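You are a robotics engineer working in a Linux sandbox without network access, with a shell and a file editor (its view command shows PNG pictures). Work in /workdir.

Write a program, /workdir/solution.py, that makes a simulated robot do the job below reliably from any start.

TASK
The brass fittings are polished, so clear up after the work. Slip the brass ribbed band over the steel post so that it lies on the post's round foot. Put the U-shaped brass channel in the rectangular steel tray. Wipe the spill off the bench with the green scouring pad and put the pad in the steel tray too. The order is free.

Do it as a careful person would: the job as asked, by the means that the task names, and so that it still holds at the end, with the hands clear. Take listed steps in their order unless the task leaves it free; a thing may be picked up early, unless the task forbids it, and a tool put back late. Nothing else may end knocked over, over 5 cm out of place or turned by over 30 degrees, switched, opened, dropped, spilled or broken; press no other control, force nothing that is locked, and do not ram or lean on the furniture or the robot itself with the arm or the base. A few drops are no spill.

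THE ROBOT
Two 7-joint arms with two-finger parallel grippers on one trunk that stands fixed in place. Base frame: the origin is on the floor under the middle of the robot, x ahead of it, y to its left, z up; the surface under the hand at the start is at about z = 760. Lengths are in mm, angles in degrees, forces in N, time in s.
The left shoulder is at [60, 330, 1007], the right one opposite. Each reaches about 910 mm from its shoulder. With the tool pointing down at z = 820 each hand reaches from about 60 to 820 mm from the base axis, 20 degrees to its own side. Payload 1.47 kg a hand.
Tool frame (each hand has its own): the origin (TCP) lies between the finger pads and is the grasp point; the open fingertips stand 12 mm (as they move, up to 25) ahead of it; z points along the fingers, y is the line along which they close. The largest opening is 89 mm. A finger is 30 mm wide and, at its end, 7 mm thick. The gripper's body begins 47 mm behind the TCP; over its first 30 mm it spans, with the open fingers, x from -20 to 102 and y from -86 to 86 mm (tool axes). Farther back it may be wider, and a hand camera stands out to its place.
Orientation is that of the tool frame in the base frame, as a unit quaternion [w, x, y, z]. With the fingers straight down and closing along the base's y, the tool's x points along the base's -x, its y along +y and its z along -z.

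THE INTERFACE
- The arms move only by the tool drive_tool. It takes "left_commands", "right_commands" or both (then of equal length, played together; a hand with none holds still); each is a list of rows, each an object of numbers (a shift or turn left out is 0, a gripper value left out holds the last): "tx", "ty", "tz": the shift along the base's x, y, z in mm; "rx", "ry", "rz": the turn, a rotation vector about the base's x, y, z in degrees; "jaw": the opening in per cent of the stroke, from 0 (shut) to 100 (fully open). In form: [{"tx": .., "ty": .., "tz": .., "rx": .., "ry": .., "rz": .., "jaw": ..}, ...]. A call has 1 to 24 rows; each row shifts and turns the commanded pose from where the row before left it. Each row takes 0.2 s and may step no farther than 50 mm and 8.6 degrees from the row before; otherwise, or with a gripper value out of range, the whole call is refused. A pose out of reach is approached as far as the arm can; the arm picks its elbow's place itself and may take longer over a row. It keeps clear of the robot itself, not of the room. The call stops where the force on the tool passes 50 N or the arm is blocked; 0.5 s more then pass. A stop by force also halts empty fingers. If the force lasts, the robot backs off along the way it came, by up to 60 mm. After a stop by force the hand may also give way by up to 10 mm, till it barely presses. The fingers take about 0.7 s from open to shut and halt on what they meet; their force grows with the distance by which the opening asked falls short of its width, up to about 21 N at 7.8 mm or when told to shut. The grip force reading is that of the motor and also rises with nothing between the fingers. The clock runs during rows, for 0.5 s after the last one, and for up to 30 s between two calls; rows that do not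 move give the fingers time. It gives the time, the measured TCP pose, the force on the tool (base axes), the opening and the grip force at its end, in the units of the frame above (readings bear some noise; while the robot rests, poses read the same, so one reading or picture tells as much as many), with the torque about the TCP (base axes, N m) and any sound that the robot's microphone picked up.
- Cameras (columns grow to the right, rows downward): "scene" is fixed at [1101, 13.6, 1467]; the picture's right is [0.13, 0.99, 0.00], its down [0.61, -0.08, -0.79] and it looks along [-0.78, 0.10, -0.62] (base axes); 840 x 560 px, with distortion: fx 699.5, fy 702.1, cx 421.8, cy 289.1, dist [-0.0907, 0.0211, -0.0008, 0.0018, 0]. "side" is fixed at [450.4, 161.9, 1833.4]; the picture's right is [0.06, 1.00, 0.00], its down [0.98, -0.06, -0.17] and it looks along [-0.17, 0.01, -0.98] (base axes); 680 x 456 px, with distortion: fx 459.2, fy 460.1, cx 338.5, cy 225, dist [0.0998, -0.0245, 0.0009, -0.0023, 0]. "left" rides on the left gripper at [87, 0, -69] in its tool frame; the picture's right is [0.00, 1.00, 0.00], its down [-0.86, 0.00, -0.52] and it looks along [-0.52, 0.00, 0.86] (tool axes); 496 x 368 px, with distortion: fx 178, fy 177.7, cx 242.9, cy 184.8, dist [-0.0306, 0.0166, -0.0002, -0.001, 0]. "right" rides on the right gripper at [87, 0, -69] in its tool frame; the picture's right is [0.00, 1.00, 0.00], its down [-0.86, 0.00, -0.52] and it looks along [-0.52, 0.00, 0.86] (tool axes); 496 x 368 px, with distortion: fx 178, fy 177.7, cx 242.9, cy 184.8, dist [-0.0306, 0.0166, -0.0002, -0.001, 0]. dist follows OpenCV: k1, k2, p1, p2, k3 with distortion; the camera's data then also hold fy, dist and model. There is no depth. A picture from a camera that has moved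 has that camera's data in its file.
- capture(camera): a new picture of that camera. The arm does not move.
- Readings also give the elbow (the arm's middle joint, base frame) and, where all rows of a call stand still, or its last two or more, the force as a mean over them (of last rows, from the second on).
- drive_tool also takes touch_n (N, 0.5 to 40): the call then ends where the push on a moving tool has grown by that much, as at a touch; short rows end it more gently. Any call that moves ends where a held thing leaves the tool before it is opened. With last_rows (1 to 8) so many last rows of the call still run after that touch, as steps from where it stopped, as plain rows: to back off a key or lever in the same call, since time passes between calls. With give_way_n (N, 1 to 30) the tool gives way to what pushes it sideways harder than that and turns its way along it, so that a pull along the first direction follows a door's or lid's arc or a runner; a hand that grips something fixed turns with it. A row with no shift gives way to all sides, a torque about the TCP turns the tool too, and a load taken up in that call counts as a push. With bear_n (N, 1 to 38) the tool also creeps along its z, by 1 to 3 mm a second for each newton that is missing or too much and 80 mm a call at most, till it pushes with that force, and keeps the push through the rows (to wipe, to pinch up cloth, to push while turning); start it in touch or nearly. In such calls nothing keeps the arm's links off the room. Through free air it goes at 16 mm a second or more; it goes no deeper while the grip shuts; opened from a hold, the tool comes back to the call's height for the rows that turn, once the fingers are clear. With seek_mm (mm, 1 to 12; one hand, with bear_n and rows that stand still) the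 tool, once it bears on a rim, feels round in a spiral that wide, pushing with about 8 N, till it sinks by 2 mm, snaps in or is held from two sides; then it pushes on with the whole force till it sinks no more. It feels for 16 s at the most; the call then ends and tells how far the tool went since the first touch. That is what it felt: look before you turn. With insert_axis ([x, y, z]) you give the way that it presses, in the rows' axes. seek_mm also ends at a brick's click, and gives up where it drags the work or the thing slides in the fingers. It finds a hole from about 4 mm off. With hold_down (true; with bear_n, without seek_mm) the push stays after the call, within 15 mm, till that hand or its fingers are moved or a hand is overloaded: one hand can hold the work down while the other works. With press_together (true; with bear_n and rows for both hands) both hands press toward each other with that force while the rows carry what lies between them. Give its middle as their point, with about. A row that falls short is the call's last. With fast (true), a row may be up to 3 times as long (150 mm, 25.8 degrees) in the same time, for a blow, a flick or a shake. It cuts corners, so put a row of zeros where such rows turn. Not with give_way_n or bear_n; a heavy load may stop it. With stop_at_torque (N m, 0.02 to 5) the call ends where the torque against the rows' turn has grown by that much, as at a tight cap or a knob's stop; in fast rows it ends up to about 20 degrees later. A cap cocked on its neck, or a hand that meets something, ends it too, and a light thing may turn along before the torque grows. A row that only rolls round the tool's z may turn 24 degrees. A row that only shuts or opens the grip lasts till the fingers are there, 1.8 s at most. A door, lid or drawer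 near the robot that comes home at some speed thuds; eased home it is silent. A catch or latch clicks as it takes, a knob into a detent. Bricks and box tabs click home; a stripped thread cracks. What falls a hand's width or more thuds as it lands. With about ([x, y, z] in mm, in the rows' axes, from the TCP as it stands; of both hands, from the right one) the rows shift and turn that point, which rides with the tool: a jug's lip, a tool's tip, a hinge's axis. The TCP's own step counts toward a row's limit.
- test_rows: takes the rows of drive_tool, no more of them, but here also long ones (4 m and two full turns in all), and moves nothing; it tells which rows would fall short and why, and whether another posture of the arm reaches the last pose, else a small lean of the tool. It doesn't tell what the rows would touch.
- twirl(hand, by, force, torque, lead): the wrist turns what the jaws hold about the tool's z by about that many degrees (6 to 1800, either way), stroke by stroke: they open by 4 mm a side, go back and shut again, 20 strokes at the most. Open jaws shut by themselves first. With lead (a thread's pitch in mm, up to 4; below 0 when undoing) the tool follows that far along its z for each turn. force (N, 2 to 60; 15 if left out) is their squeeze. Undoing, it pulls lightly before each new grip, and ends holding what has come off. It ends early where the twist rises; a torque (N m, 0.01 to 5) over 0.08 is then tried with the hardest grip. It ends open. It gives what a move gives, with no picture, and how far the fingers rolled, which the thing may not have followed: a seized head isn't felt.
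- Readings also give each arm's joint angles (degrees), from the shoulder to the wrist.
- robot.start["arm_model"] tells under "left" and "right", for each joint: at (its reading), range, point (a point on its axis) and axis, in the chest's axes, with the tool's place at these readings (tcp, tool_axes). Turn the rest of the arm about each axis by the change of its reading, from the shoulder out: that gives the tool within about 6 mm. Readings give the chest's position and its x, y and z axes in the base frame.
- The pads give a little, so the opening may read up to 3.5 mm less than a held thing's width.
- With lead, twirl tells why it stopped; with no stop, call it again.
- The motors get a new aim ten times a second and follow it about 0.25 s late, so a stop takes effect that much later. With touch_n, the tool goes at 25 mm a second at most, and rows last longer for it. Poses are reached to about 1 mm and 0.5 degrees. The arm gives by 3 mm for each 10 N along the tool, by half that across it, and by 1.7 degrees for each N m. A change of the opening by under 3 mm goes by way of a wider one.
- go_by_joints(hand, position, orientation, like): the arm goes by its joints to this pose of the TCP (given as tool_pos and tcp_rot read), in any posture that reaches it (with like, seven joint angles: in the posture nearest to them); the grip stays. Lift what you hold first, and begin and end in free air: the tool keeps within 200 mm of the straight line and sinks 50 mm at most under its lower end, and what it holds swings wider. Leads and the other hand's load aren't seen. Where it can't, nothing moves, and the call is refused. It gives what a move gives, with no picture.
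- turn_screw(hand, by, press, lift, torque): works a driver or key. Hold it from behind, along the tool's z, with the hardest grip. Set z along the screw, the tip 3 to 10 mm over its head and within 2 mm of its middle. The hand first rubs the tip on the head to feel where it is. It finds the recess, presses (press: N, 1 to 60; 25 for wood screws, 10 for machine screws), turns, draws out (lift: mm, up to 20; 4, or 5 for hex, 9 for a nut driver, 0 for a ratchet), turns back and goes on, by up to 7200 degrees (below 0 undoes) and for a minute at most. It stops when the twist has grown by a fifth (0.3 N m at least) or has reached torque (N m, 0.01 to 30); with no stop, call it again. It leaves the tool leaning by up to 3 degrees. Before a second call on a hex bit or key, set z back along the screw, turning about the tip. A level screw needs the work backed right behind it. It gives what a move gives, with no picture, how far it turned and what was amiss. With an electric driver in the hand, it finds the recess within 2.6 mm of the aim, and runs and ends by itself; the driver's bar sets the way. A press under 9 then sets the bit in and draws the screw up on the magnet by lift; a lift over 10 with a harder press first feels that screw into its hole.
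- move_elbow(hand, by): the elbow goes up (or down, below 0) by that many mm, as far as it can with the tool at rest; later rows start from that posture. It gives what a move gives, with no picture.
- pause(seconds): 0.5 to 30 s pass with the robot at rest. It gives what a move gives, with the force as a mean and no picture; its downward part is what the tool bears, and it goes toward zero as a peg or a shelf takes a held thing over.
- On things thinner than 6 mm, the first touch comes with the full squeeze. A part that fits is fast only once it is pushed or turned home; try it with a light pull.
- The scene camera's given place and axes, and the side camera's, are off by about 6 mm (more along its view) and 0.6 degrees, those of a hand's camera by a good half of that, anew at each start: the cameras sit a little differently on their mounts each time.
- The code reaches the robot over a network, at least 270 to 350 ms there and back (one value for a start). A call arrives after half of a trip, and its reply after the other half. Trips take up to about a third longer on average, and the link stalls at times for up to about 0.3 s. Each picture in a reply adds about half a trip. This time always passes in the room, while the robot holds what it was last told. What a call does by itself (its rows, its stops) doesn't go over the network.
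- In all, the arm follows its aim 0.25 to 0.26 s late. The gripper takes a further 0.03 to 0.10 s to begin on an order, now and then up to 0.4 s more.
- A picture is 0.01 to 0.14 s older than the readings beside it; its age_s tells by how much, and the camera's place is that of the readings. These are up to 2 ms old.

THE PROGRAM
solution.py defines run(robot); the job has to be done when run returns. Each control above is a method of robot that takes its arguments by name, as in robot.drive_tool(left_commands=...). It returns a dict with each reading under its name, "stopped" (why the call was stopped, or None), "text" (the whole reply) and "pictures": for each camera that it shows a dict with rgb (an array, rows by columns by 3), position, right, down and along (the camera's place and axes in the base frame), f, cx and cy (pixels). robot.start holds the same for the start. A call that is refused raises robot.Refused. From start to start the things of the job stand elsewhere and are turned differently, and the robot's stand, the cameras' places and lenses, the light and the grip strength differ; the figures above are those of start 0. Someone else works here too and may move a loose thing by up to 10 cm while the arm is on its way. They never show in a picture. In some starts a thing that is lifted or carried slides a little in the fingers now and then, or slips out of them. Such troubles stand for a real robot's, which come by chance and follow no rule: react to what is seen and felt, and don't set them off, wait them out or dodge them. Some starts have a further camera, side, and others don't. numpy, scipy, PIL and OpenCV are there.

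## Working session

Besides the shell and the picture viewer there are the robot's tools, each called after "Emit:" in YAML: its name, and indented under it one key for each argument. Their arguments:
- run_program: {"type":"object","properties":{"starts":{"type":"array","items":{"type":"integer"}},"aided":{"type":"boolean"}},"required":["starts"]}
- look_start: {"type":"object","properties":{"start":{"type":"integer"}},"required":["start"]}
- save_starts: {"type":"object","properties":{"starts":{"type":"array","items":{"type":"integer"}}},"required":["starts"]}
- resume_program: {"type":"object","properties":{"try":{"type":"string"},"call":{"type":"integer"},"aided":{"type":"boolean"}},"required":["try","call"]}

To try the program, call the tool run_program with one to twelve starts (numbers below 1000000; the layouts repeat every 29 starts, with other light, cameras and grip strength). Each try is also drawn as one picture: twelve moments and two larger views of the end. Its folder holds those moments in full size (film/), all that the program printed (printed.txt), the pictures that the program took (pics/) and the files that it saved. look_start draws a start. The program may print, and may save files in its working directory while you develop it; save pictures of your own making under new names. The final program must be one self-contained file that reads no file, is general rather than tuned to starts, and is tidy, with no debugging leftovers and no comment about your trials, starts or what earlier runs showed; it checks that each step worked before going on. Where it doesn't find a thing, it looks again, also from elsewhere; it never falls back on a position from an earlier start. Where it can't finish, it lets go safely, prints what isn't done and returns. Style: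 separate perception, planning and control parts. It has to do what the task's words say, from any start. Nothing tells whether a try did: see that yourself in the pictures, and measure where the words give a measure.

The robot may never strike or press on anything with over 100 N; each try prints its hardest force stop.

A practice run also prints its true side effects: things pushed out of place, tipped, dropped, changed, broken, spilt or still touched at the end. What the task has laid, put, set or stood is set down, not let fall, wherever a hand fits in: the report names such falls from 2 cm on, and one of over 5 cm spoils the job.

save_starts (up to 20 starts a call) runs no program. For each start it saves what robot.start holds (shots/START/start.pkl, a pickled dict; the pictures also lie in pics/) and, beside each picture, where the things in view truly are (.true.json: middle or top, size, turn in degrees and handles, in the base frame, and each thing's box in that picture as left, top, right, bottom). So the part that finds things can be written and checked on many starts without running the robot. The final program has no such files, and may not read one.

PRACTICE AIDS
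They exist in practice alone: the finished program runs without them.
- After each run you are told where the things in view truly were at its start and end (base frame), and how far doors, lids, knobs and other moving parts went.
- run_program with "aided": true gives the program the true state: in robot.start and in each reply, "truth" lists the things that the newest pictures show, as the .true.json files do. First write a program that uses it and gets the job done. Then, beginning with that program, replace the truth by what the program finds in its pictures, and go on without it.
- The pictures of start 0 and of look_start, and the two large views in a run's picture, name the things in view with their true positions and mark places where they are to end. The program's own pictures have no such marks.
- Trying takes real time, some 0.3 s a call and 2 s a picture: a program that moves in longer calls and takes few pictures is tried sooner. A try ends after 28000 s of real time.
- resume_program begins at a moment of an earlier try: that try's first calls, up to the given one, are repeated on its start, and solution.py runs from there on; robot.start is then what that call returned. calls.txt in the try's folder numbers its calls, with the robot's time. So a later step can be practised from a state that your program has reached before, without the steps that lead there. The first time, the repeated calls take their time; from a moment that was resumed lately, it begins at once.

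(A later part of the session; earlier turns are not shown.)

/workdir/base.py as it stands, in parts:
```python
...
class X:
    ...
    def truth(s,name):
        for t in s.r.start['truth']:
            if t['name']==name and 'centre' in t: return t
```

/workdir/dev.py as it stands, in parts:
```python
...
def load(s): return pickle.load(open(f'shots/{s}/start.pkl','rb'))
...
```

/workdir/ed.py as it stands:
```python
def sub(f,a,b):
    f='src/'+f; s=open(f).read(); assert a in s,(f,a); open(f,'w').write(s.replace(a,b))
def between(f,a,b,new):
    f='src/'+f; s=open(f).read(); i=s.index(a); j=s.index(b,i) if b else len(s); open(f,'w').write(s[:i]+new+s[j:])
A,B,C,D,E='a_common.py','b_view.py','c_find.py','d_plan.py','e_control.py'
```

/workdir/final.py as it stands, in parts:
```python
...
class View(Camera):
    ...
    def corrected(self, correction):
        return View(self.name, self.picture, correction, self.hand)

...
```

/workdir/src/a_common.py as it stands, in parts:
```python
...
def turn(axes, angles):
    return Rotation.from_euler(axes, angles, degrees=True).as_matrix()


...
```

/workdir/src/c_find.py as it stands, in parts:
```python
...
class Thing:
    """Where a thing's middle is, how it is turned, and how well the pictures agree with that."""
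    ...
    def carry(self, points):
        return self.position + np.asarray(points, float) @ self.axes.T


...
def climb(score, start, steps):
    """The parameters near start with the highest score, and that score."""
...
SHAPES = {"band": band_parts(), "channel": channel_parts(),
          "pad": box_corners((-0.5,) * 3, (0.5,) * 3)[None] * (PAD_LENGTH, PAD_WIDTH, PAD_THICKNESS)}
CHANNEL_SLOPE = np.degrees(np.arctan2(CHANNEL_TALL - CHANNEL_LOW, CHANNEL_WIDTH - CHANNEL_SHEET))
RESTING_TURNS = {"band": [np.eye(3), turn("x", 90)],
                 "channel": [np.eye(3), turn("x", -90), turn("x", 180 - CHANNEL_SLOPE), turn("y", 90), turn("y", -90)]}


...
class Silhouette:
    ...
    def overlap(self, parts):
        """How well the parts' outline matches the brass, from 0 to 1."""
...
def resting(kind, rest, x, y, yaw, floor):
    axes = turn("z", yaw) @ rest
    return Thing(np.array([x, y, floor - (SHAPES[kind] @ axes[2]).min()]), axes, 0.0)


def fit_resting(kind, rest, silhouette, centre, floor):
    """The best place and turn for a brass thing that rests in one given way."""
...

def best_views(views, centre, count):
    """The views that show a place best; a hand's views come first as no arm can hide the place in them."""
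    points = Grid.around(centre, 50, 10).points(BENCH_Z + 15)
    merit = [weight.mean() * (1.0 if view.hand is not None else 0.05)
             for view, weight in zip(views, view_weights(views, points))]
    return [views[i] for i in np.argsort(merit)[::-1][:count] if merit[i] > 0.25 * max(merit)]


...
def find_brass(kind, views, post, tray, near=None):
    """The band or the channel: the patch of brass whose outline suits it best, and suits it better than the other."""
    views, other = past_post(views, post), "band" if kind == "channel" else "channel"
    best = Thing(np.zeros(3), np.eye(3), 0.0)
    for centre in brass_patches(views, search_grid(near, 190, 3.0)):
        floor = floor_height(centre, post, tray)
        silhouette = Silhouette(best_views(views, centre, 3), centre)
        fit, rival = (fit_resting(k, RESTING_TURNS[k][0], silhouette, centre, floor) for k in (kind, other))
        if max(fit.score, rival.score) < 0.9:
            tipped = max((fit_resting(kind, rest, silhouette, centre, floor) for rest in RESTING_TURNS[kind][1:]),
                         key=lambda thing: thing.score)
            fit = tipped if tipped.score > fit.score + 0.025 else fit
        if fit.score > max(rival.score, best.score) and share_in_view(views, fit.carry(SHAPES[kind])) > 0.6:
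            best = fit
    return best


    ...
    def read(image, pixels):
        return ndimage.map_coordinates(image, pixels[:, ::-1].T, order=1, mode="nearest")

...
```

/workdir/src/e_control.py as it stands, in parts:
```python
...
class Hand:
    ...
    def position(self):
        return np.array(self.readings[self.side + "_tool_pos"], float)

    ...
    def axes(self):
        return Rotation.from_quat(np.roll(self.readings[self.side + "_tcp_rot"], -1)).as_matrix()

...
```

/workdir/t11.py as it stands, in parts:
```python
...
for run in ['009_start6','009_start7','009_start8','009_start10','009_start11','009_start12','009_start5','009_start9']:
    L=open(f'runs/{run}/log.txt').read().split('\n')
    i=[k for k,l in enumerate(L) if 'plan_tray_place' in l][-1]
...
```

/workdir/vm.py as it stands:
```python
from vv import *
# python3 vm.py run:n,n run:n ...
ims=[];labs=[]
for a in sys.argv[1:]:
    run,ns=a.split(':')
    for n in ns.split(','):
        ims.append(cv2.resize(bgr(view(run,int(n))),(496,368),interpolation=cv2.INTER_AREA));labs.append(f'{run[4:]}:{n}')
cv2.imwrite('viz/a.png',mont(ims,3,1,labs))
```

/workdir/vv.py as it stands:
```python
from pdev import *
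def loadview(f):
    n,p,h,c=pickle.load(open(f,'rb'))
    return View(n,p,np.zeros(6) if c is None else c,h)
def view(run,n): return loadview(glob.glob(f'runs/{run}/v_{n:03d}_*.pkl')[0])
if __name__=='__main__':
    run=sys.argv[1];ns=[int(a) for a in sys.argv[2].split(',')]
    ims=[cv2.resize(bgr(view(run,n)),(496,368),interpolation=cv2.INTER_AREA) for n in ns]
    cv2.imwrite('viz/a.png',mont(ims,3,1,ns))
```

```bash
cd /workdir && wc runs/012_start14/log.txt && cut -c1-220 runs/012_start14/log.txt | grep -v "^ *drive" | head -120
```

```text
  154  2467 12334 runs/012_start14/log.txt
      TRUTH brass ribbed band [556.0, 479.0, 775.0] 85.0
      TRUTH brass channel [530.0, 208.0, 780.0] -49.0
      TRUTH steel tray [472.0, -130.0, 780.0] 163.0
      TRUTH scouring pad [670.0, 419.0, 765.0] None
      TRUTH ring post [550.0, 90.0, 843.0] -90.0
1 t=2 go_by 0   [ 345.5  307.5 1121.2] F [0.3 0.4 0.3] op 88.8 0.0 [  69  -51  -35  121  -27  103 -141] 
2 t=3 drive 1  [100.0] [ 345.2  308.2 1120.9] F [-0.2  0.5  0.2] op 88.8 0.0 [  69  -51  -35  121  -27  103 -141] 
3 t=9 go_by 0   [ 479.9  519.9 1059.6] F [-0.5 -0.5  0.2] op 88.8 0.1 [-21  -4  -3 106   0  78 136] 
4 capture left
5 t=13 drive 12   [ 449.4  331.  1009.5] F [-0.2 -0.4  0.4] op 88.8 0.2 [ -6 -17   5 127   1  70  89] 
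6 capture left
7 t=17 drive 12   [ 450.4 -121.1 1060.7] F [ 0.5 -0.2  0.1] op 88.8 0.0 [ 28  28  31  67 -14  88  87] 
8 capture left
9 t=21 drive 9   [ 500.   201.6 1031.2] F [-0.4 -0.3  0.1] op 88.8 0.1 [ -7  -4  22 110   2  74   5] 
10 capture left
11 t=24 drive 6   [ 477.9  421.9 1011.4] F [-0.3 -0.8  0.2] op 88.8 0.0 [-18 -10   6 120   1  70 -13] 
12 capture left
13 capture scene
   calibrate [10.4s] {'left': array([ 1.8,  0.2,  3. ,  0.1, -0.1, -0.4]), 'scene': array([3.4, 6.2, 2. , 0.4, 0.1, 0.4])}
   find post [550.3  88.8 766. ] yaw 0 up 1.00 s=0.72 ERR [  0.3  -1.2 -77. ] -90 [2.0s]
   find tray [ 473.7 -131.7  764. ] yaw 163 up 1.00 s=0.60 ERR [  1.7  -1.7 -16. ] -0 [8.8s]
   find band [556.5 477.8 775. ] yaw 0 up 1.00 s=0.92 ERR [ 0.5 -1.2  0. ] -85 [2.4s]
   find channel [530.1 207.5 780. ] yaw -50 up 1.00 s=0.98 ERR [ 0.1 -0.5  0. ] -1 [2.3s]
   find_pad [670.6 416.7 763.5] yaw -10 up 1.00 s=0.99 ERR [ 0.6 -2.3 -1.5] -10
   find pad [670.6 416.7 763.5] yaw -10 up 1.00 s=0.99 ERR [ 0.6 -2.3 -1.5] -10 [1.9s]
   spill (6356.25, array([417.2, 168.2, 760. ])) edge 324.0
14 t=59 drive 13   [533.2 208.2 992. ] F [ 0.   0.  -0.6] op 88.8 0.0 [ -8   3  23 109  -1  68  91] 
15 capture left
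   find channel [530.1 206.4 780. ] yaw -50 up 1.00 s=0.97 ERR [ 0.1 -1.6  0. ] -1 [0.3s]
16 capture scene
   find post [550.6  89.3 766. ] yaw 0 up 1.00 s=0.71 ERR [  0.6  -0.7 -77. ] -90 [0.2s]
   plan_channel_grasp [0.1s] Grasp(name='channel', pose=Pose(([530.1, 206.4, 781.5]), yaw=-229.52641909850485, tilt=0), opening=80.0, width=60.0)
17 t=62 drive 1  [89.88764044943821] [533.4 208.2 992. ] F [ 0.1 -0.4 -0.5] op 80.1 0.0 [ -8   3  23 109  -1  68  91] 
18 t=67 drive 21   [531.2 209.3 990.9] F [-0.2 -0.2 -0.5] op 80.1 0.0 [ -9   2  24 110  -1  68 -34] 
19 t=68 drive 4   [531.1 209.1 856.7] F [ 0.4 -0.2 -0.7] op 80.1 0.0 [-12  13  27 122  -8  47 -29] 
20 t=70 drive 3   [531.3 210.5 842.3] F [ 0.3  0.1 -0.2] op 80.1 0.1 [-12  14  27 123  -9  45 -28] 
21 t=71 drive 2   [530.3 206.  843.7] F [ 0.1  0.2 -0.3] op 80.1 0.1 [-11  14  27 123  -9  45 -28] 
22 capture left
   refit channel [529.4 207.  780. ] yaw -50 up 1.00 s=0.99 ERR [-0.6 -1.   0. ] -1
23 t=75 drive 11 {'touch_n': 4.0}  [531.8 205.7 791.4] F [-0.1 -0.1 -0.1] op 80.1 0.1 [ -9  21  24 124 -14  38 -25] 
24 t=76 drive 2   [530.1 206.  790.5] F [ 0.   0.  -0.3] op 80.1 0.1 [-10  21  24 125 -14  37 -25] 
25 t=78 drive 6 {'touch_n': 4.0}  [528.2 206.3 781.7] F [ 0.2 -0.6  1. ] op 80.1 0.0 [ -9  22  24 125 -14  36 -25] 
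26 t=80 drive 1  [0.0] [528.8 206.6 782.5] F [-1.   0.9  2.8] op 60.0 27.7 [ -9  22  24 125 -14  36 -25] 
27 t=81 drive 5   [528.9 206.8 835.5] F [-1.   0.2 -1.1] op 60.0 27.8 [-11  15  26 124 -10  43 -28] 
28 t=83 drive 4   [529.1 206.7 835.3] F [ 0.3  0.4 -1.7] op 60.0 27.9 [-11  15  26 124 -10  43 -28] 
   plan_tray_place [2.4s] Pose(([ 416.4, -114. ,  785.5]), yaw=-197.25200654663922, tilt=(0.0))
   plan_route [0.0s] [Pose(([524. , 241.6, 836.5]), yaw=(-229.52641909850485), tilt=(0.0)), Pose(([524. , 241.6, 836.5]), yaw=(-229.52641902173767), tilt=(0.0)), Pose(([486.8, 230.3, 836.5]), yaw=(-226.54154739146963), t
DROPPED channel [405.3 -20.7 835.3]
SETBACK the channel has slipped from the fingers
30 t=95 drive 9 {'touch_n': 4.0}  [404.3 -21.8 834.7] F [0.  0.5 0.8] op 1.9 24.3 [  8  18  39 122 -17  45  33] stopped in row 2 (left hand): the force on the tool changed by as much as was asked; the commanded pose now 
31 t=97 drive 1  [89.88764044943821] [404.2 -21.8 834.6] F [-0.7 -0.9  0.2] op 80.3 0.1 [  8  18  39 122 -17  45  33] 
32 t=99 drive 5   [406.  -22.4 991.6] F [ 1.1 -1.2  0.2] op 80.3 0.0 [  5   5  42 109  -4  68  24] 
33 t=101 drive 3   [ 403.8  -24.4 1059.1] F [0.5 0.2 0.4] op 80.3 0.1 [ 6  4 42 99 -3 78 23] 
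34 t=102 drive 1  [100.0] [ 403.6  -24.6 1059.1] F [ 0.4 -0.3 -0.4] op 88.7 0.0 [ 6  4 42 99 -3 78 24] 
35 t=105 go_by 0   [ 479.8  520.4 1059.4] F [-0.5  0.5 -0.8] op 88.7 0.0 [-28  -4   3 106   0  78 135] 
36 capture left
      TRUTH brass channel [406.0, -56.0, 800.0] -17.0
37 t=109 drive 12   [ 449.6  330.  1009. ] F [ 0.1  0.3 -0.5] op 88.7 0.0 [ -8 -17   7 127   2  70  88] 
38 capture left
39 t=113 drive 12   [ 449.7 -119.  1061.1] F [ 0.4 -0.5 -0.1] op 88.7 0.0 [ 27  28  33  68 -15  88  87] 
40 capture left
41 t=116 drive 9   [ 501.8  200.3 1032.7] F [0.2 0.3 0.7] op 88.7 0.1 [ -5  -4  20 110   2  73   5] 
42 capture left
43 t=118 drive 6   [ 480.4  423.1 1010.3] F [ 0.   0.3 -0.5] op 88.7 0.0 [-16  -9   4 119   1  70 -13] 
44 capture left
45 capture scene
   find post [550.1  88.7 766. ] yaw 0 up 1.00 s=0.73 ERR [  0.1  -1.3 -77. ] -90 [2.0s]
   find tray [ 472.4 -131.9  764. ] yaw 163 up 1.00 s=0.60 ERR [  0.4  -1.9 -16. ] 0 [8.2s]
   find band [556.4 477.7 775. ] yaw 0 up 1.00 s=0.92 ERR [ 0.4 -1.3  0. ] -85 [2.9s]
   find channel [388.6 -59.7 769.8] yaw 67 up -0.90 s=0.76 ERR [-17.4  -3.7 -30.2] 84 [5.6s]
   find_pad [670.8 416.7 763.5] yaw -10 up 1.00 s=0.99 ERR [ 0.8 -2.3 -1.5] -10
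   find pad [670.8 416.7 763.5] yaw -10 up 1.00 s=0.99 ERR [ 0.8 -2.3 -1.5] -10 [2.2s]
   spill (6331.25, array([417.4, 168.1, 760. ])) edge 324.0
46 t=147 drive 13   [390.9 -58.1 987.8] F [ 0.5  0.4 -0.1] op 88.7 0.2 [  5  10  48 105  -8  68  96] 
47 capture left
   find channel [389.6 -58.1 784. ] yaw -13 up 1.00 s=0.96 ERR [-16.4  -2.1 -16. ] 4 [0.4s]
48 capture scene
   find post [550.9  86.9 766. ] yaw 0 up 1.00 s=0.69 ERR [  0.9  -3.1 -77. ] -90 [0.2s]
   plan_channel_grasp [0.1s] None
SETBACK the hand has no room at the channel
49 t=150 drive 1   [391.3 -56.9 989.8] F [-0.4 -0.6 -0.5] op 88.7 0.1 [  5  10  48 105  -8  69  95] 
50 capture left
   find channel [389.6 -58.6 784. ] yaw -13 up 1.00 s=0.96 ERR [-16.4  -2.6 -16. ] 4 [0.5s]
51 capture scene
   find post [551.   87.3 766. ] yaw 0 up 1.00 s=0.69 ERR [  1.   -2.7 -77. ] -90 [0.2s]
   plan_drag [1.0s] (Pose(([406.6, -75.6, 789. ]), yaw=-135.0, tilt=0.0), Pose(([ 449., -118.,  789.]), yaw=-135.0, tilt=0.0))
52 t=155 drive 1  [0.0] [390.5 -57.3 990. ] F [-0.9  0.7  0.4] op 0.1 19.6 [  5  10  48 105  -8  68  95] 
53 t=156 drive 1   [408.4 -75.2 991.2] F [-0.1 -0.7 -0.6] op 0.1 19.5 [  9  16  46  98 -12  71 103] 
54 t=158 drive 3   [406.7 -75.8 876.6] F [-0.1  0.1  0.3] op 0.1 19.9 [ 10  24  44 109 -20  55 108] 
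55 t=159 drive 3   [407.1 -74.4 859.1] F [ 0.4 -0.5 -0.2] op 0.1 19.1 [ 11  25  42 110 -21  52 109] 
56 t=160 drive 2   [406.9 -75.7 859.4] F [ 0.2  0.9 -1. ] op 0.1 19.1 [ 11  25  42 110 -21  52 109] 
57 t=163 drive 12 {'touch_n': 4.0}  [408.7 -75.6 816.6] F [ 0.6  0.  -0.2] op 0.1 19.7 [ 14  29  39 112 -25  47 111] stopped in row 11 (left hand): the force on the tool changed by as much as was asked; the commanded pos
58 t=168 drive 20 {'bear_n': 3.0}  [ 447.6 -117.9  791.3] F [-0.1  0.7  0.2] op 0.1 19.4 [ 21  41  34  96 -28  51 112] 
59 t=170 drive 6   [ 446.4 -117.2  991. ] F [-0.2 -1.1  0.3] op 0.1 19.4 [ 19  28  40  82 -18  77 105] 
60 t=171 drive 3   [ 447.4 -117.8 1058.3] F [ 0.  -0.5  0.2] op 0.1 19.5 [ 23  29  40  69 -18  88 104] 
61 t=173 drive 1  [100.0] [ 447.2 -117.9 1058.5] F [ 0.4  0.5 -0.2] op 88.9 0.0 [ 23  29  40  69 -18  88 104] 
62 t=175 go_by 0   [ 478.3  522.4 1060.2] F [-0.4 -0.3  0.7] op 88.9 0.0 [-23  -4  -2 106   0  78 136] 
63 capture left
64 t=179 drive 12   [ 450.3  329.  1008.5] F [0.1 0.5 0.5] op 88.9 0.0 [ -8 -17   7 127   2  70  88] 
65 capture left
66 t=182 drive 12   [ 447.6 -121.1 1059.1] F [0.2 0.  1.1] op 88.9 0.2 [ 28  28  33  68 -15  88  88] 
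67 capture left
68 t=185 drive 9   [ 499.1  198.2 1032.5] F [-0.2 -0.7 -0.2] op 88.9 0.1 [ -4  -4  20 110   2  74   5] 
69 capture left
70 t=188 drive 6   [ 480.8  417.9 1009.6] F [-0.3 -0.8 -0.6] op 88.9 0.0 [-16  -9   4 120   1  69 -13] 
71 capture left
72 capture scene
   find post [550.3  88.7 766. ] yaw 0 up 1.00 s=0.72 ERR [  0.3  -1.3 -77. ] -90 [2.2s]
   find tray [ 472.4 -131.9  764. ] yaw 163 up 1.00 s=0.61 ERR [  0.4  -1.9 -16. ] 0 [9.4s]
   find band [556.8 477.8 775. ] yaw 0 up 1.00 s=0.92 ERR [ 0.8 -1.2  0. ] -85 [3.2s]
   find channel [388.2 -58.8 769.8] yaw 68 up -0.90 s=0.76 ERR [-17.8  -2.8 -30.2] 85 [5.8s]
   find_pad [671.2 416.7 763.5] yaw -10 up 1.00 s=0.98 ERR [ 1.2 -2.3 -1.5] -10
   find pad [671.2 416.7 763.5] yaw -10 up 1.00 s=0.98 ERR [ 1.2 -2.3 -1.5] -10 [2.0s]
   spill (6362.5, array([417.3, 168.2, 760. ])) edge 324.0
73 t=217 drive 13   [391.4 -60.5 989.6] F [ 0.6 -0.2 -0.7] op 88.9 0.0 [  5  11  48 104  -9  69  96] 
74 capture left
   find channel [390.2 -57.7 784. ] yaw -13 up 1.00 s=0.96 ERR [-15.8  -1.7 -16. ] 4 [0.4s]
75 capture scene
   find post [550.9  87.2 766. ] yaw 0 up 1.00 s=0.69 ERR [  0.9  -2.8 -77. ] -90 [0.2s]
   plan_channel_grasp [0.1s] None
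```

```bash
cd /workdir && for s in 29 31; do echo ==== $s; grep -E "TRUTH brass ch|find channel|refit|plan_drag|plan_channel|SETBACK|DROPPED|touch_n|bear_n|\[0.0\]|capture left" runs/012_start$s/log.txt | cut -c1-200 | awk '/capture left/{c=$1;next}{print c": "$0}'; done; python3 vm.py 012_start14:40,47,50
```

```text
==== 29
:       TRUTH brass channel [393.0, 247.0, 780.0] 4.0
12:    find channel [393.3 247.8 780. ] yaw 4 up 1.00 s=0.98 ERR [0.3 0.8 0. ] 0 [6.9s]
15:    find channel [393.4 247.3 780. ] yaw 4 up 1.00 s=0.98 ERR [0.4 0.3 0. ] 0 [0.3s]
15:    plan_channel_grasp [0.1s] Grasp(name='channel', pose=Pose(([393.4, 247.3, 781.5]), yaw=-175.9083140296135, tilt=0), opening=80.0, width=60.0)
22:    refit channel [392.6 246.7 780. ] yaw 3 up 1.00 s=0.99 ERR [-0.4 -0.3  0. ] -1
22: 23 t=68 drive 11 {'touch_n': 4.0}  [393.9 247.  790.9] F [ 0.7 -0.5 -0.1] op 79.9 0.1 [ -6  -3  20 155   2  28  16] 
22: 24 t=70 drive 6 {'touch_n': 4.0}  [394.  246.8 781.2] F [ 0.4  0.4 -0.8] op 79.9 0.0 [ -6  -1  20 155   1  26  17] 
22: 25 t=72 drive 1  [0.0] [394.  247.  781.2] F [-0.4  0.3  0.3] op 60.1 25.6 [ -6  -1  20 155   1  26  17] 
22: DROPPED channel [343.4 -56.7 835.9]
22: SETBACK the channel has slipped from the fingers
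22: 29 t=88 drive 10 {'touch_n': 4.0}  [344.4 -56.3 835.1] F [ 0.3 -0.3 -0.3] op 11.5 26.1 [ 14  16  40 124 -16  44  76] stopped in row 3 (left hand): the force on the tool changed by as much as was asked
35:       TRUTH brass channel [343.0, -36.0, 796.0] 12.0
43:    find channel None [0.0s]
53:    find channel [340.6 -35.  780. ] yaw -169 up 1.00 s=0.91 ERR [ -2.4   1.  -16. ] -1 [12.2s]
55:    find channel [340.9 -38.1 780. ] yaw -170 up 1.00 s=0.95 ERR [ -2.1  -2.1 -16. ] -2 [0.4s]
55:    plan_channel_grasp [0.1s] None
55: SETBACK the hand has no room at the channel
58:    find channel [341.  -37.8 780. ] yaw -170 up 1.00 s=0.95 ERR [ -2.   -1.8 -16. ] -2 [0.4s]
58:    plan_drag [1.4s] (Pose(([347.2, -14.6, 785. ]), yaw=-104.99999999999999, tilt=0.0), Pose(([362.7,  43.4, 785. ]), yaw=-104.99999999999999, tilt=0.0))
58: 60 t=190 drive 1  [0.0] [341.4 -36.4 990.2] F [0.5 0.8 0. ] op 0.2 18.8 [ 14  -3  38 115   2  67  88] 
58: 65 t=201 drive 12 {'touch_n': 4.0}  [347.7 -14.4 795.3] F [ 0.3  0.1 -0.1] op 0.2 18.9 [ 11  16  38 132 -17  36 138] 
58: 66 t=202 drive 6 {'touch_n': 4.0}  [348.1 -14.4 792.9] F [-1.   1.2  1.7] op 0.2 19.9 [ 12  17  38 132 -18  36 138] stopped in row 5 (left hand): the force on the tool changed by as much as was asked;
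58: 67 t=208 drive 20 {'bear_n': 3.0}  [361.9  43.6 786. ] F [-0.7 -1.6  2.1] op 0.2 19.2 [  5  12  38 140 -13  31 128] 
72:       TRUTH brass channel [346.0, 4.0, 790.0] 14.0
80:    find channel [346.8   4.9 790. ] yaw 15 up 0.00 s=0.98 ERR [0.8 0.9 0. ] 1 [8.9s]
83:    find channel [346.5  -1.6 780. ] yaw 8 up 1.00 s=0.91 ERR [  0.5  -5.6 -10. ] -6 [0.4s]
83:    plan_channel_grasp [0.1s] Grasp(name='channel', pose=Pose(([343.9,  18.2, 776.1]), yaw=-262.38258249561335, tilt=0), opening=89.0, width=80.0)
83: 90 t=280 drive 12 {'touch_n': 4.0}  [344.3  18.3 784.5] F [ 0.1 -0.3 -0.2] op 88.7 0.2 [ 13  13  34 138 -13  32 -25] 
83: 91 t=282 drive 6 {'touch_n': 4.0}  [344.6  18.4 775.5] F [-0.8 -0.3  0.4] op 88.7 0.1 [ 13  14  33 138 -15  30 -24] 
83: 92 t=288 drive 1  [0.0] [345.3  13.5 785.9] F [-5.9 -0.3 21.3] op 0.0 3.9 [ 13  13  34 138 -14  31 -25] 
83: SETBACK the fingers didn't close on the channel as they should
96:       TRUTH brass channel [350.0, 2.0, 790.0] 15.0
96:    find channel [350.8  -3.5 780. ] yaw 10 up 1.00 s=0.90 ERR [  0.8  -5.5 -10. ] -5 [0.4s]
96:    plan_drag [1.9s] (Pose(([350.8,   8.5, 785. ]), yaw=-270.0, tilt=0.0), Pose(([350.8,  68.5, 785. ]), yaw=-270.0, tilt=0.0))
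96: 98 t=304 drive 1  [0.0] [346.5   0.  991. ] F [-1.3 -0.2 -0.2] op 0.0 21.8 [ -5 -11  51 120  10  67  82] 
96: 103 t=315 drive 12 {'touch_n': 4.0}  [351.5   8.  844.4] F [-0.7 -0.1 -0.4] op 0.0 20.6 [ 12   5  36 134  -5  42 -39] stopped in row 4 (left hand): the force on the tool changed by as much as was aske
96: 104 t=320 drive 21 {'bear_n': 3.0}  [351.7  70.  820.8] F [ 1.2 -0.2 -0.3] op 0.0 21.2 [  8   0  34 144   0  36 -48] 
117:    find channel [350.7   4.4 790. ] yaw 16 up 0.00 s=0.98 ERR [0.7 1.4 0. ] 1 [10.1s]
==== 31
:       TRUTH brass channel [417.0, 319.0, 780.0] 89.0
12:    find channel [417.8 318.5 780. ] yaw 89 up 1.00 s=0.99 ERR [ 0.8 -0.5  0. ] -0 [2.4s]
15:    find channel [417.9 318.5 780. ] yaw 89 up 1.00 s=0.99 ERR [ 0.9 -0.5  0. ] 0 [1.3s]
15:    plan_channel_grasp [0.1s] Grasp(name='channel', pose=Pose(([417.9, 318.5, 781.5]), yaw=-90.85948919015264, tilt=0), opening=80.0, width=60.0)
22:    refit channel [417.7 317.9 780. ] yaw 89 up 1.00 s=0.98 ERR [ 0.7 -1.1  0. ] -0
22: 23 t=73 drive 11 {'touch_n': 4.0}  [420.2 319.7 791.8] F [ 0.5 -0.8 -0.3] op 80.2 0.1 [-15   0  16 151   0  29  91] 
22: 25 t=76 drive 6 {'touch_n': 4.0}  [415.7 317.  780.4] F [ 0.8 -0.1 -0.2] op 80.2 0.2 [-14   1  16 152  -1  27  92] 
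22: 26 t=78 drive 1  [0.0] [416.4 317.6 781.6] F [-0.6  0.8  2.8] op 59.9 27.9 [-15   1  16 152  -1  27  92] 
22: DROPPED channel [403.1   6.6 835. ]
22: SETBACK the channel has slipped from the fingers
35:       TRUTH brass channel [409.0, 15.0, 796.0] -2.0
43:    find channel [406.    9.3 780. ] yaw 176 up 1.00 s=0.89 ERR [ -3.   -5.7 -16. ] -2 [5.8s]
46:    find channel [408.2  13.7 780. ] yaw 177 up 1.00 s=0.95 ERR [ -0.8  -1.3 -16. ] -1 [0.3s]
46:    plan_channel_grasp [0.1s] None
46: SETBACK the hand has no room at the channel
49:    find channel [408.1  13.4 780. ] yaw 178 up 1.00 s=0.95 ERR [ -0.9  -1.6 -16. ] -0 [0.3s]
49:    plan_drag [1.9s] (Pose(([408.1,  25.4, 785. ]), yaw=-270.0, tilt=0.0), Pose(([408.1,  85.4, 785. ]), yaw=-270.0, tilt=0.0))
49: 51 t=152 drive 1  [0.0] [410.6  14.7 991.2] F [ 0.3 -0.3 -0.5] op 0.1 23.0 [ -4  -1  46 114   1  67  89] 
49: 55 t=164 drive 12 {'touch_n': 4.0}  [409.2  26.5 801.1] F [ 1.2 -0.1  0.2] op 0.1 21.6 [  3  18  38 129 -18  38 -36] stopped in row 12 (left hand): the force on the tool changed by as much as was aske
49: 56 t=168 drive 20 {'bear_n': 3.0}  [407.2  84.6 786.3] F [ 1.1 -2.   2.5] op 0.1 21.5 [ -4  14  38 138 -16  32 -43] 
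61:       TRUTH brass channel [411.0, 52.0, 790.0] -2.0
69:    find channel [411.3  51.3 790. ] yaw -1 up 0.00 s=0.98 ERR [ 0.3 -0.7  0. ] 1 [4.8s]
72:    find channel [410.7  42.1 780. ] yaw -3 up 1.00 s=0.95 ERR [ -0.3  -9.9 -10. ] -1 [0.4s]
72:    plan_channel_grasp [0.1s] Grasp(name='channel', pose=Pose(([398.8,  42.7, 781.5]), yaw=-182.8840062660419, tilt=0), opening=80.0, width=60.0)
72: 79 t=233 drive 11 {'touch_n': 4.0}  [399.9  44.7 790.6] F [-0.1 -0.1  0. ] op 80.1 0.0 [ -7  18  46 133 -23  36  54] 
72: 81 t=236 drive 6 {'touch_n': 4.0}  [397.8  42.1 781.7] F [ 0.2 -0.2  0.7] op 80.1 0.1 [ -5  20  44 133 -25  35  56] 
72: 82 t=238 drive 1  [0.0] [399.   42.7 784.2] F [1.1 3.1 4.6] op 39.9 27.3 [ -5  20  45 133 -24  35  55] 
72: SETBACK the fingers didn't close on the channel as they should
72: 86 t=243 drive 8 {'touch_n': 4.0}  [398.4  42.6 784.3] F [-1.3  0.   2. ] op 39.9 27.8 [ -5  20  45 133 -24  35  55] stopped in row 2 (left hand): the force on the tool changed by as much as was asked
90:       TRUTH brass channel [410.0, 42.0, 790.0] -3.0
90:    find channel [409.7  32.9 780. ] yaw -4 up 1.00 s=0.95 ERR [ -0.3  -9.1 -10. ] -1 [0.3s]
103:    find channel [410.6  41.8 790. ] yaw -2 up 0.00 s=0.98 ERR [ 0.6 -0.2  0. ] 1 [4.2s]
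```

View /workdir/viz/a.png

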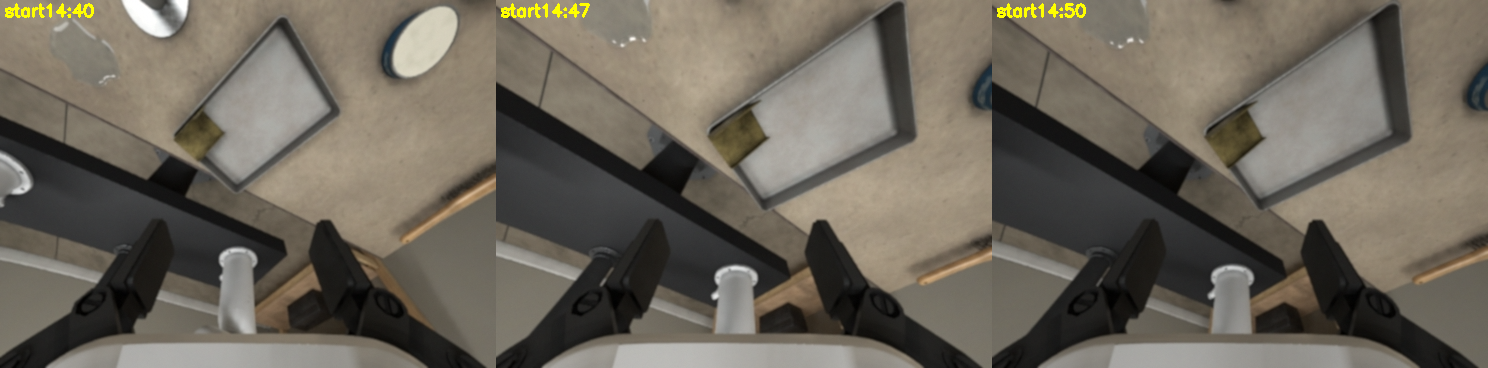

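```bash
cd /workdir && cat > p1.py <<'EOF'
from ed import *
sub(C,'''RESTING_TURNS = {"band": [np.eye(3), turn("x", 90)],
                 "channel": [np.eye(3), turn("x", -90), turn("x", 180 - CHANNEL_SLOPE), turn("y", 90), turn("y", -90)]}
''','''TIPPED = {"band": [turn("x", 90)],
          "channel": [turn("x", -90), turn("x", 180 - CHANNEL_SLOPE), turn("y", 90), turn("y", -90)]}
PROPPED = {"band": [turn("x", 30)], "channel": [turn("x", 35), turn("x", -35), turn("y", 28), turn("y", -28)]}
CLEAR_FIT = {"band": 0.9, "channel": 0.96}
''')
between(C,'def best_views','def best_views','''def fit_propped(kind, lean, silhouette, centre, floor):
    """The best place and turn for a brass thing that leans on something, at about the given slant."""
    start = fit_resting(kind, lean, silhouette, centre, floor)

    def posed(values):
        return resting(kind, turn("xy", values[3:]) @ start.axes, *values[:3], floor)

    values, score = climb(lambda v: silhouette.overlap(posed(v).carry(SHAPES[kind])),
                          [*start.position[:2], 0, 0, 0], (3, 3, 5, 8, 8))
    return replace(posed(values), score=score)


def fit_fallen(kind, flat, silhouette, centre, floor):
    """A tipped or propped pose where that suits the outline clearly better than the flat one."""
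    options = [(0.0, flat)]
    options += [(0.015, fit_resting(kind, rest, silhouette, centre, floor)) for rest in TIPPED[kind]]
    options += [(0.025, fit_propped(kind, lean, silhouette, centre, floor)) for lean in PROPPED[kind]]
    return max(options, key=lambda option: option[1].score - option[0])[1]


''')
between(C,'        fit, rival = (fit_resting(k, RESTING','        if fit.score > max(rival','''        fit, rival = (fit_resting(k, np.eye(3), silhouette, centre, floor) for k in (kind, other))
        if fit.score < CLEAR_FIT[kind] and rival.score < CLEAR_FIT[other]:
            fit = fit_fallen(kind, fit, silhouette, centre, floor)
''')
EOF
python3 p1.py
cat > t12.py <<'EOF'
from vv import *
import re
# replay every 'find channel/band' of a run with the current code
def replay(run,kinds=('channel',)):
    L=open(f'runs/{run}/log.txt').read().split('\n');caps=[];truth={};post=tray=None;out=[]
    num=lambda s:np.array([float(x) for x in re.findall(r'-?\d+\.?\d*',s)])
    last=None
    for l in L:
        m=re.match(r'(\d+) capture (\w+)',l)
        if m:
            if last=='find': caps=[]
            caps.append(int(m[1]));last='cap';continue
        m=re.match(r' +TRUTH brass (ribbed )?(\w+) (\[.*\]) (\S+)',l)
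        if m: truth[m[2]]=(num(m[3]),m[4])
        m=re.match(r' +find (\w+) (\[.*?\]) yaw (\S+) up (\S+) s=(\S+)',l)
        if re.match(r' +(find|refit)',l): last='find'
        if m:
            p=num(m[2]);y=float(m[3])
            if m[1]=='post': post=Thing(p,np.eye(3),1)
            if m[1]=='tray': tray=Thing(p,turn('z',y),1)
            if m[1] in kinds: out.append((m[1],list(caps),post,tray,truth.get(m[1]),p,m[4],m[5]))
    return out
def job(a):
    run,(kind,caps,post,tray,tr,p,up,s)=a
    V=[view(run,n) for n in caps]
    c=[pickle.load(open(f,'rb')) for f in sorted(glob.glob(f'runs/{run}/v_*'))[::-1]]
    cal={}
    for n,_,_,k in c:
        if k is not None: cal.setdefault(n,k)
    V=[v.corrected(cal[v.name]) for v in V]
    t=time.process_time();f=find_brass(kind,V,post,tray,None if len(V)>3 else p)
    return f"{run} {kind} {caps[0]}+{len(caps)} true {tr[0]} {tr[1]} was err {p-tr[0]} up {up} s {s} NOW err {f.position-tr[0]} z-axis {f.axes[:,2]} s {f.score:.3f} [{time.process_time()-t:.0f}s]"
if __name__=='__main__':
    from multiprocessing import Pool
    np.set_printoptions(precision=1)
    J=[(r,x) for r in sys.argv[2:] for x in replay(r,sys.argv[1].split(','))]
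    with Pool() as P:
        for s in P.imap(job,J): print(s,flush=True)
EOF
nproc; export OMP_NUM_THREADS=1; python3 t12.py channel $(ls runs | grep ^012)
```

```text
2
012_start14 channel 4+6 true [530. 208. 780.] -49.0 was err [ 0.1 -0.5  0. ] up 1.00 s 0.98 NOW err [ 0.1 -0.5  0. ] z-axis [0. 0. 1.] s 0.980 [2s]
012_start14 channel 15+1 true [530. 208. 780.] -49.0 was err [ 0.1 -1.6  0. ] up 1.00 s 0.97 NOW err [-0.2 -0.8  0. ] z-axis [0. 0. 1.] s 0.974 [0s]
012_start14 channel 36+6 true [406. -56. 800.] -17.0 was err [-17.4  -3.7 -30.2] up -0.90 s 0.76 NOW err [-6.4 -3.7  2.6] z-axis [ 0.  -0.5  0.9] s 0.902 [7s]
012_start14 channel 47+1 true [406. -56. 800.] -17.0 was err [-16.4  -2.1 -16. ] up 1.00 s 0.96 NOW err [-16.2  -1.9 -16. ] z-axis [0. 0. 1.] s 0.960 [3s]
012_start14 channel 50+1 true [406. -56. 800.] -17.0 was err [-16.4  -2.6 -16. ] up 1.00 s 0.96 NOW err [-16.7  -2.8 -16. ] z-axis [0. 0. 1.] s 0.956 [2s]
012_start14 channel 63+6 true [406. -56. 800.] -17.0 was err [-17.8  -2.8 -30.2] up -0.90 s 0.76 NOW err [-6.3 -3.3  2.6] z-axis [ 0.  -0.5  0.9] s 0.900 [7s]
012_start14 channel 74+1 true [406. -56. 800.] -17.0 was err [-15.8  -1.7 -16. ] up 1.00 s 0.96 NOW err [-15.8  -1.5 -16. ] z-axis [0. 0. 1.] s 0.960 [0s]
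012_start14 channel 77+1 true [406. -56. 800.] -17.0 was err [-16.1  -1.9 -16. ] up 1.00 s 0.96 NOW err [-16.   -1.9 -16. ] z-axis [0. 0. 1.] s 0.959 [3s]
012_start14 channel 89+6 true [406. -56. 800.] -17.0 was err [-18.3  -2.5 -30.2] up -0.90 s 0.76 NOW err [-6.1 -2.9  2.4] z-axis [ 0.  -0.5  0.9] s 0.900 [8s]
012_start15 channel 5+6 true [407. 489. 780.] 32.0 was err [-0.1 -0.2  0. ] up 1.00 s 0.99 NOW err [-0.1 -0.2  0. ] z-axis [0. 0. 1.] s 0.990 [3s]
012_start15 channel 16+1 true [407. 489. 780.] 32.0 was err [-0.3  0.1  0. ] up 1.00 s 0.98 NOW err [-0.2 -0.   0. ] z-axis [0. 0. 1.] s 0.982 [0s]
012_start15 channel 35+6 true [338.   1. 798.] -78.0 was err [-12.5 -10.3 -18. ] up 1.00 s 0.86 NOW err [ 1.   0.6 -0.5] z-axis [-0.1  0.5  0.9] s 0.957 [8s]
012_start15 channel 46+1 true [338.   1. 798.] -78.0 was err [ -2.1 -15.6 -18. ] up 1.00 s 0.97 NOW err [ -1.9 -15.6 -18. ] z-axis [0. 0. 1.] s 0.965 [0s]
012_start15 channel 55+1 true [338.   1. 798.] -78.0 was err [ -2.7 -15.  -18. ] up 1.00 s 0.96 NOW err [ -2.6 -15.1 -18. ] z-axis [0. 0. 1.] s 0.962 [0s]
012_start15 channel 67+6 true [344.   3. 780.] -83.0 was err [0.1 0.9 0. ] up 1.00 s 0.95 NOW err [0.1 0.9 0. ] z-axis [0. 0. 1.] s 0.950 [7s]
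012_start15 channel 78+1 true [344.   3. 780.] -83.0 was err [-0.4  0.2  0. ] up 1.00 s 0.98 NOW err [-0.5  0.1  0. ] z-axis [0. 0. 1.] s 0.976 [0s]
012_start15 channel 102+1 true [ 409. -133.  784.] -80.0 was err [-1.   0.1  0. ] up 1.00 s 0.96 NOW err [-0.8 -0.1  0. ] z-axis [0. 0. 1.] s 0.964 [0s]
012_start15 channel 106+6 true [ 409. -133.  784.] -80.0 was err [-0.7  0.2  0. ] up 1.00 s 0.95 NOW err [-0.7  0.2  0. ] z-axis [0. 0. 1.] s 0.949 [8s]
012_start18 channel 4+6 true [550. 387. 780.] 11.0 was err [-0.2 -0.5  0. ] up 1.00 s 0.97 NOW err [-0.2 -0.5  0. ] z-axis [0. 0. 1.] s 0.971 [7s]
012_start18 channel 15+1 true [550. 387. 780.] 11.0 was err [ 0.3 -0.7  0. ] up 1.00 s 0.97 NOW err [ 0.  -0.7  0. ] z-axis [0. 0. 1.] s 0.969 [0s]
012_start18 channel 35+6 true [420.  17. 796.] 45.0 was err [ -5.7  -2.4 -16. ] up 1.00 s 0.87 NOW err [-0.1 -0.5 -0.4] z-axis [-0.5  0.5  0.7] s 0.984 [7s]
012_start18 channel 46+1 true [420.  17. 796.] 45.0 was err [  4.3   1.2 -16. ] up 1.00 s 0.94 NOW err [-0.2 -2.2 -2.7] z-axis [-0.4  0.4  0.8] s 0.978 [2s]
012_start18 channel 56+1 true [420.  17. 796.] 45.0 was err [  3.8   1.8 -16. ] up 1.00 s 0.94 NOW err [-0.3 -1.5 -2.4] z-axis [-0.4  0.4  0.8] s 0.974 [2s]
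012_start18 channel 68+6 true [397.  55. 790.] 47.0 was err [ 0.  -0.5  0. ] up 0.00 s 0.97 NOW err [-0.  -0.5  0. ] z-axis [-0.7  0.7  0. ] s 0.972 [8s]
012_start18 channel 79+1 true [397.  55. 790.] 47.0 was err [ 0.2 -0.7  0. ] up 0.00 s 0.98 NOW err [ 0.1 -0.7  0. ] z-axis [-0.7  0.7  0. ] s 0.978 [2s]
012_start18 channel 99+1 true [504. -93. 794.] 156.0 was err [-0.1 -2.8  0. ] up 0.00 s 0.89 NOW err [-0.5 -2.6  0. ] z-axis [-0.4 -0.9  0. ] s 0.892 [2s]
012_start18 channel 103+6 true [504. -93. 794.] 156.0 was err [-0.5 -0.3  0. ] up 0.00 s 0.97 NOW err [-0.5 -0.3  0. ] z-axis [-0.4 -0.9  0. ] s 0.968 [6s]
012_start29 channel 4+6 true [393. 247. 780.] 4.0 was err [0.3 0.8 0. ] up 1.00 s 0.98 NOW err [0.3 0.8 0. ] z-axis [0. 0. 1.] s 0.984 [11s]
012_start29 channel 15+1 true [393. 247. 780.] 4.0 was err [0.4 0.3 0. ] up 1.00 s 0.98 NOW err [0.4 0.2 0. ] z-axis [0. 0. 1.] s 0.980 [0s]
012_start29 channel 46+4 true [343. -36. 796.] 12.0 was err [ -2.4   1.  -16. ] up 1.00 s 0.91 NOW err [0.9 0.  0. ] z-axis [-0.2  0.8  0.5] s 0.980 [5s]
012_start29 channel 55+1 true [343. -36. 796.] 12.0 was err [ -2.1  -2.1 -16. ] up 1.00 s 0.95 NOW err [ -2.1  -2.2 -16. ] z-axis [0. 0. 1.] s 0.953 [2s]
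012_start29 channel 58+1 true [343. -36. 796.] 12.0 was err [ -2.   -1.8 -16. ] up 1.00 s 0.95 NOW err [ -1.9  -2.  -16. ] z-axis [0. 0. 1.] s 0.952 [2s]
012_start29 channel 72+6 true [346.   4. 790.] 14.0 was err [0.8 0.9 0. ] up 0.00 s 0.98 NOW err [0.8 0.9 0. ] z-axis [-0.3  1.   0. ] s 0.980 [14s]
012_start29 channel 83+1 true [346.   4. 790.] 14.0 was err [  0.5  -5.6 -10. ] up 1.00 s 0.91 NOW err [0.6 0.4 0. ] z-axis [-0.2  1.   0. ] s 0.981 [2s]
012_start29 channel 96+1 true [350.   2. 790.] 15.0 was err [  0.8  -5.5 -10. ] up 1.00 s 0.90 NOW err [ 0.  -0.1  0. ] z-axis [-0.3  1.   0. ] s 0.981 [2s]
012_start29 channel 109+6 true [350.   2. 790.] 15.0 was err [0.7 2.4 0. ] up 0.00 s 0.98 NOW err [0.7 2.4 0. ] z-axis [-0.3  1.   0. ] s 0.980 [16s]
012_start30 channel 5+6 true [416. 335. 780.] 59.0 was err [0.2 0.7 0. ] up 1.00 s 0.96 NOW err [0.2 0.7 0. ] z-axis [0. 0. 1.] s 0.962 [2s]
012_start30 channel 16+1 true [416. 335. 780.] 59.0 was err [-0.5  0.3  0. ] up 1.00 s 0.98 NOW err [-0.8  0.3  0. ] z-axis [0. 0. 1.] s 0.981 [1s]
012_start30 channel 36+6 true [ 442. -148.  784.] 4.0 was err [-0.7  0.9  0. ] up 1.00 s 0.83 NOW err [10.1 -4.5 21.3] z-axis [ 0.1 -0.5  0.9] s 0.886 [5s]
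012_start31 channel 4+6 true [417. 319. 780.] 89.0 was err [ 0.8 -0.5  0. ] up 1.00 s 0.99 NOW err [ 0.8 -0.5  0. ] z-axis [0. 0. 1.] s 0.986 [2s]
012_start31 channel 15+1 true [417. 319. 780.] 89.0 was err [ 0.9 -0.5  0. ] up 1.00 s 0.99 NOW err [ 1.  -0.7  0. ] z-axis [0. 0. 1.] s 0.985 [3s]
012_start31 channel 35+6 true [409.  15. 796.] -2.0 was err [ -3.   -5.7 -16. ] up 1.00 s 0.89 NOW err [ 1.  -1.2 -0.8] z-axis [0.  0.7 0.7] s 0.980 [8s]
012_start31 channel 46+1 true [409.  15. 796.] -2.0 was err [ -0.8  -1.3 -16. ] up 1.00 s 0.95 NOW err [ 0.7 -1.8 -2.1] z-axis [0.  0.6 0.8] s 0.985 [3s]
012_start31 channel 49+1 true [409.  15. 796.] -2.0 was err [ -0.9  -1.6 -16. ] up 1.00 s 0.95 NOW err [ 0.4 -1.5 -1. ] z-axis [0.  0.6 0.8] s 0.984 [3s]
012_start31 channel 61+6 true [411.  52. 790.] -2.0 was err [ 0.3 -0.7  0. ] up 0.00 s 0.98 NOW err [ 0.3 -0.7  0. ] z-axis [0. 1. 0.] s 0.984 [8s]
012_start31 channel 72+1 true [411.  52. 790.] -2.0 was err [ -0.3  -9.9 -10. ] up 1.00 s 0.95 NOW err [ 0.5 -1.   0. ] z-axis [0. 1. 0.] s 0.982 [3s]
012_start31 channel 90+1 true [410.  42. 790.] -3.0 was err [ -0.3  -9.1 -10. ] up 1.00 s 0.95 NOW err [ 0.7 -0.5  0. ] z-axis [0. 1. 0.] s 0.983 [3s]
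012_start31 channel 95+6 true [410.  42. 790.] -3.0 was err [ 0.6 -0.2  0. ] up 0.00 s 0.98 NOW err [ 0.6 -0.2  0. ] z-axis [0. 1. 0.] s 0.983 [7s]
```

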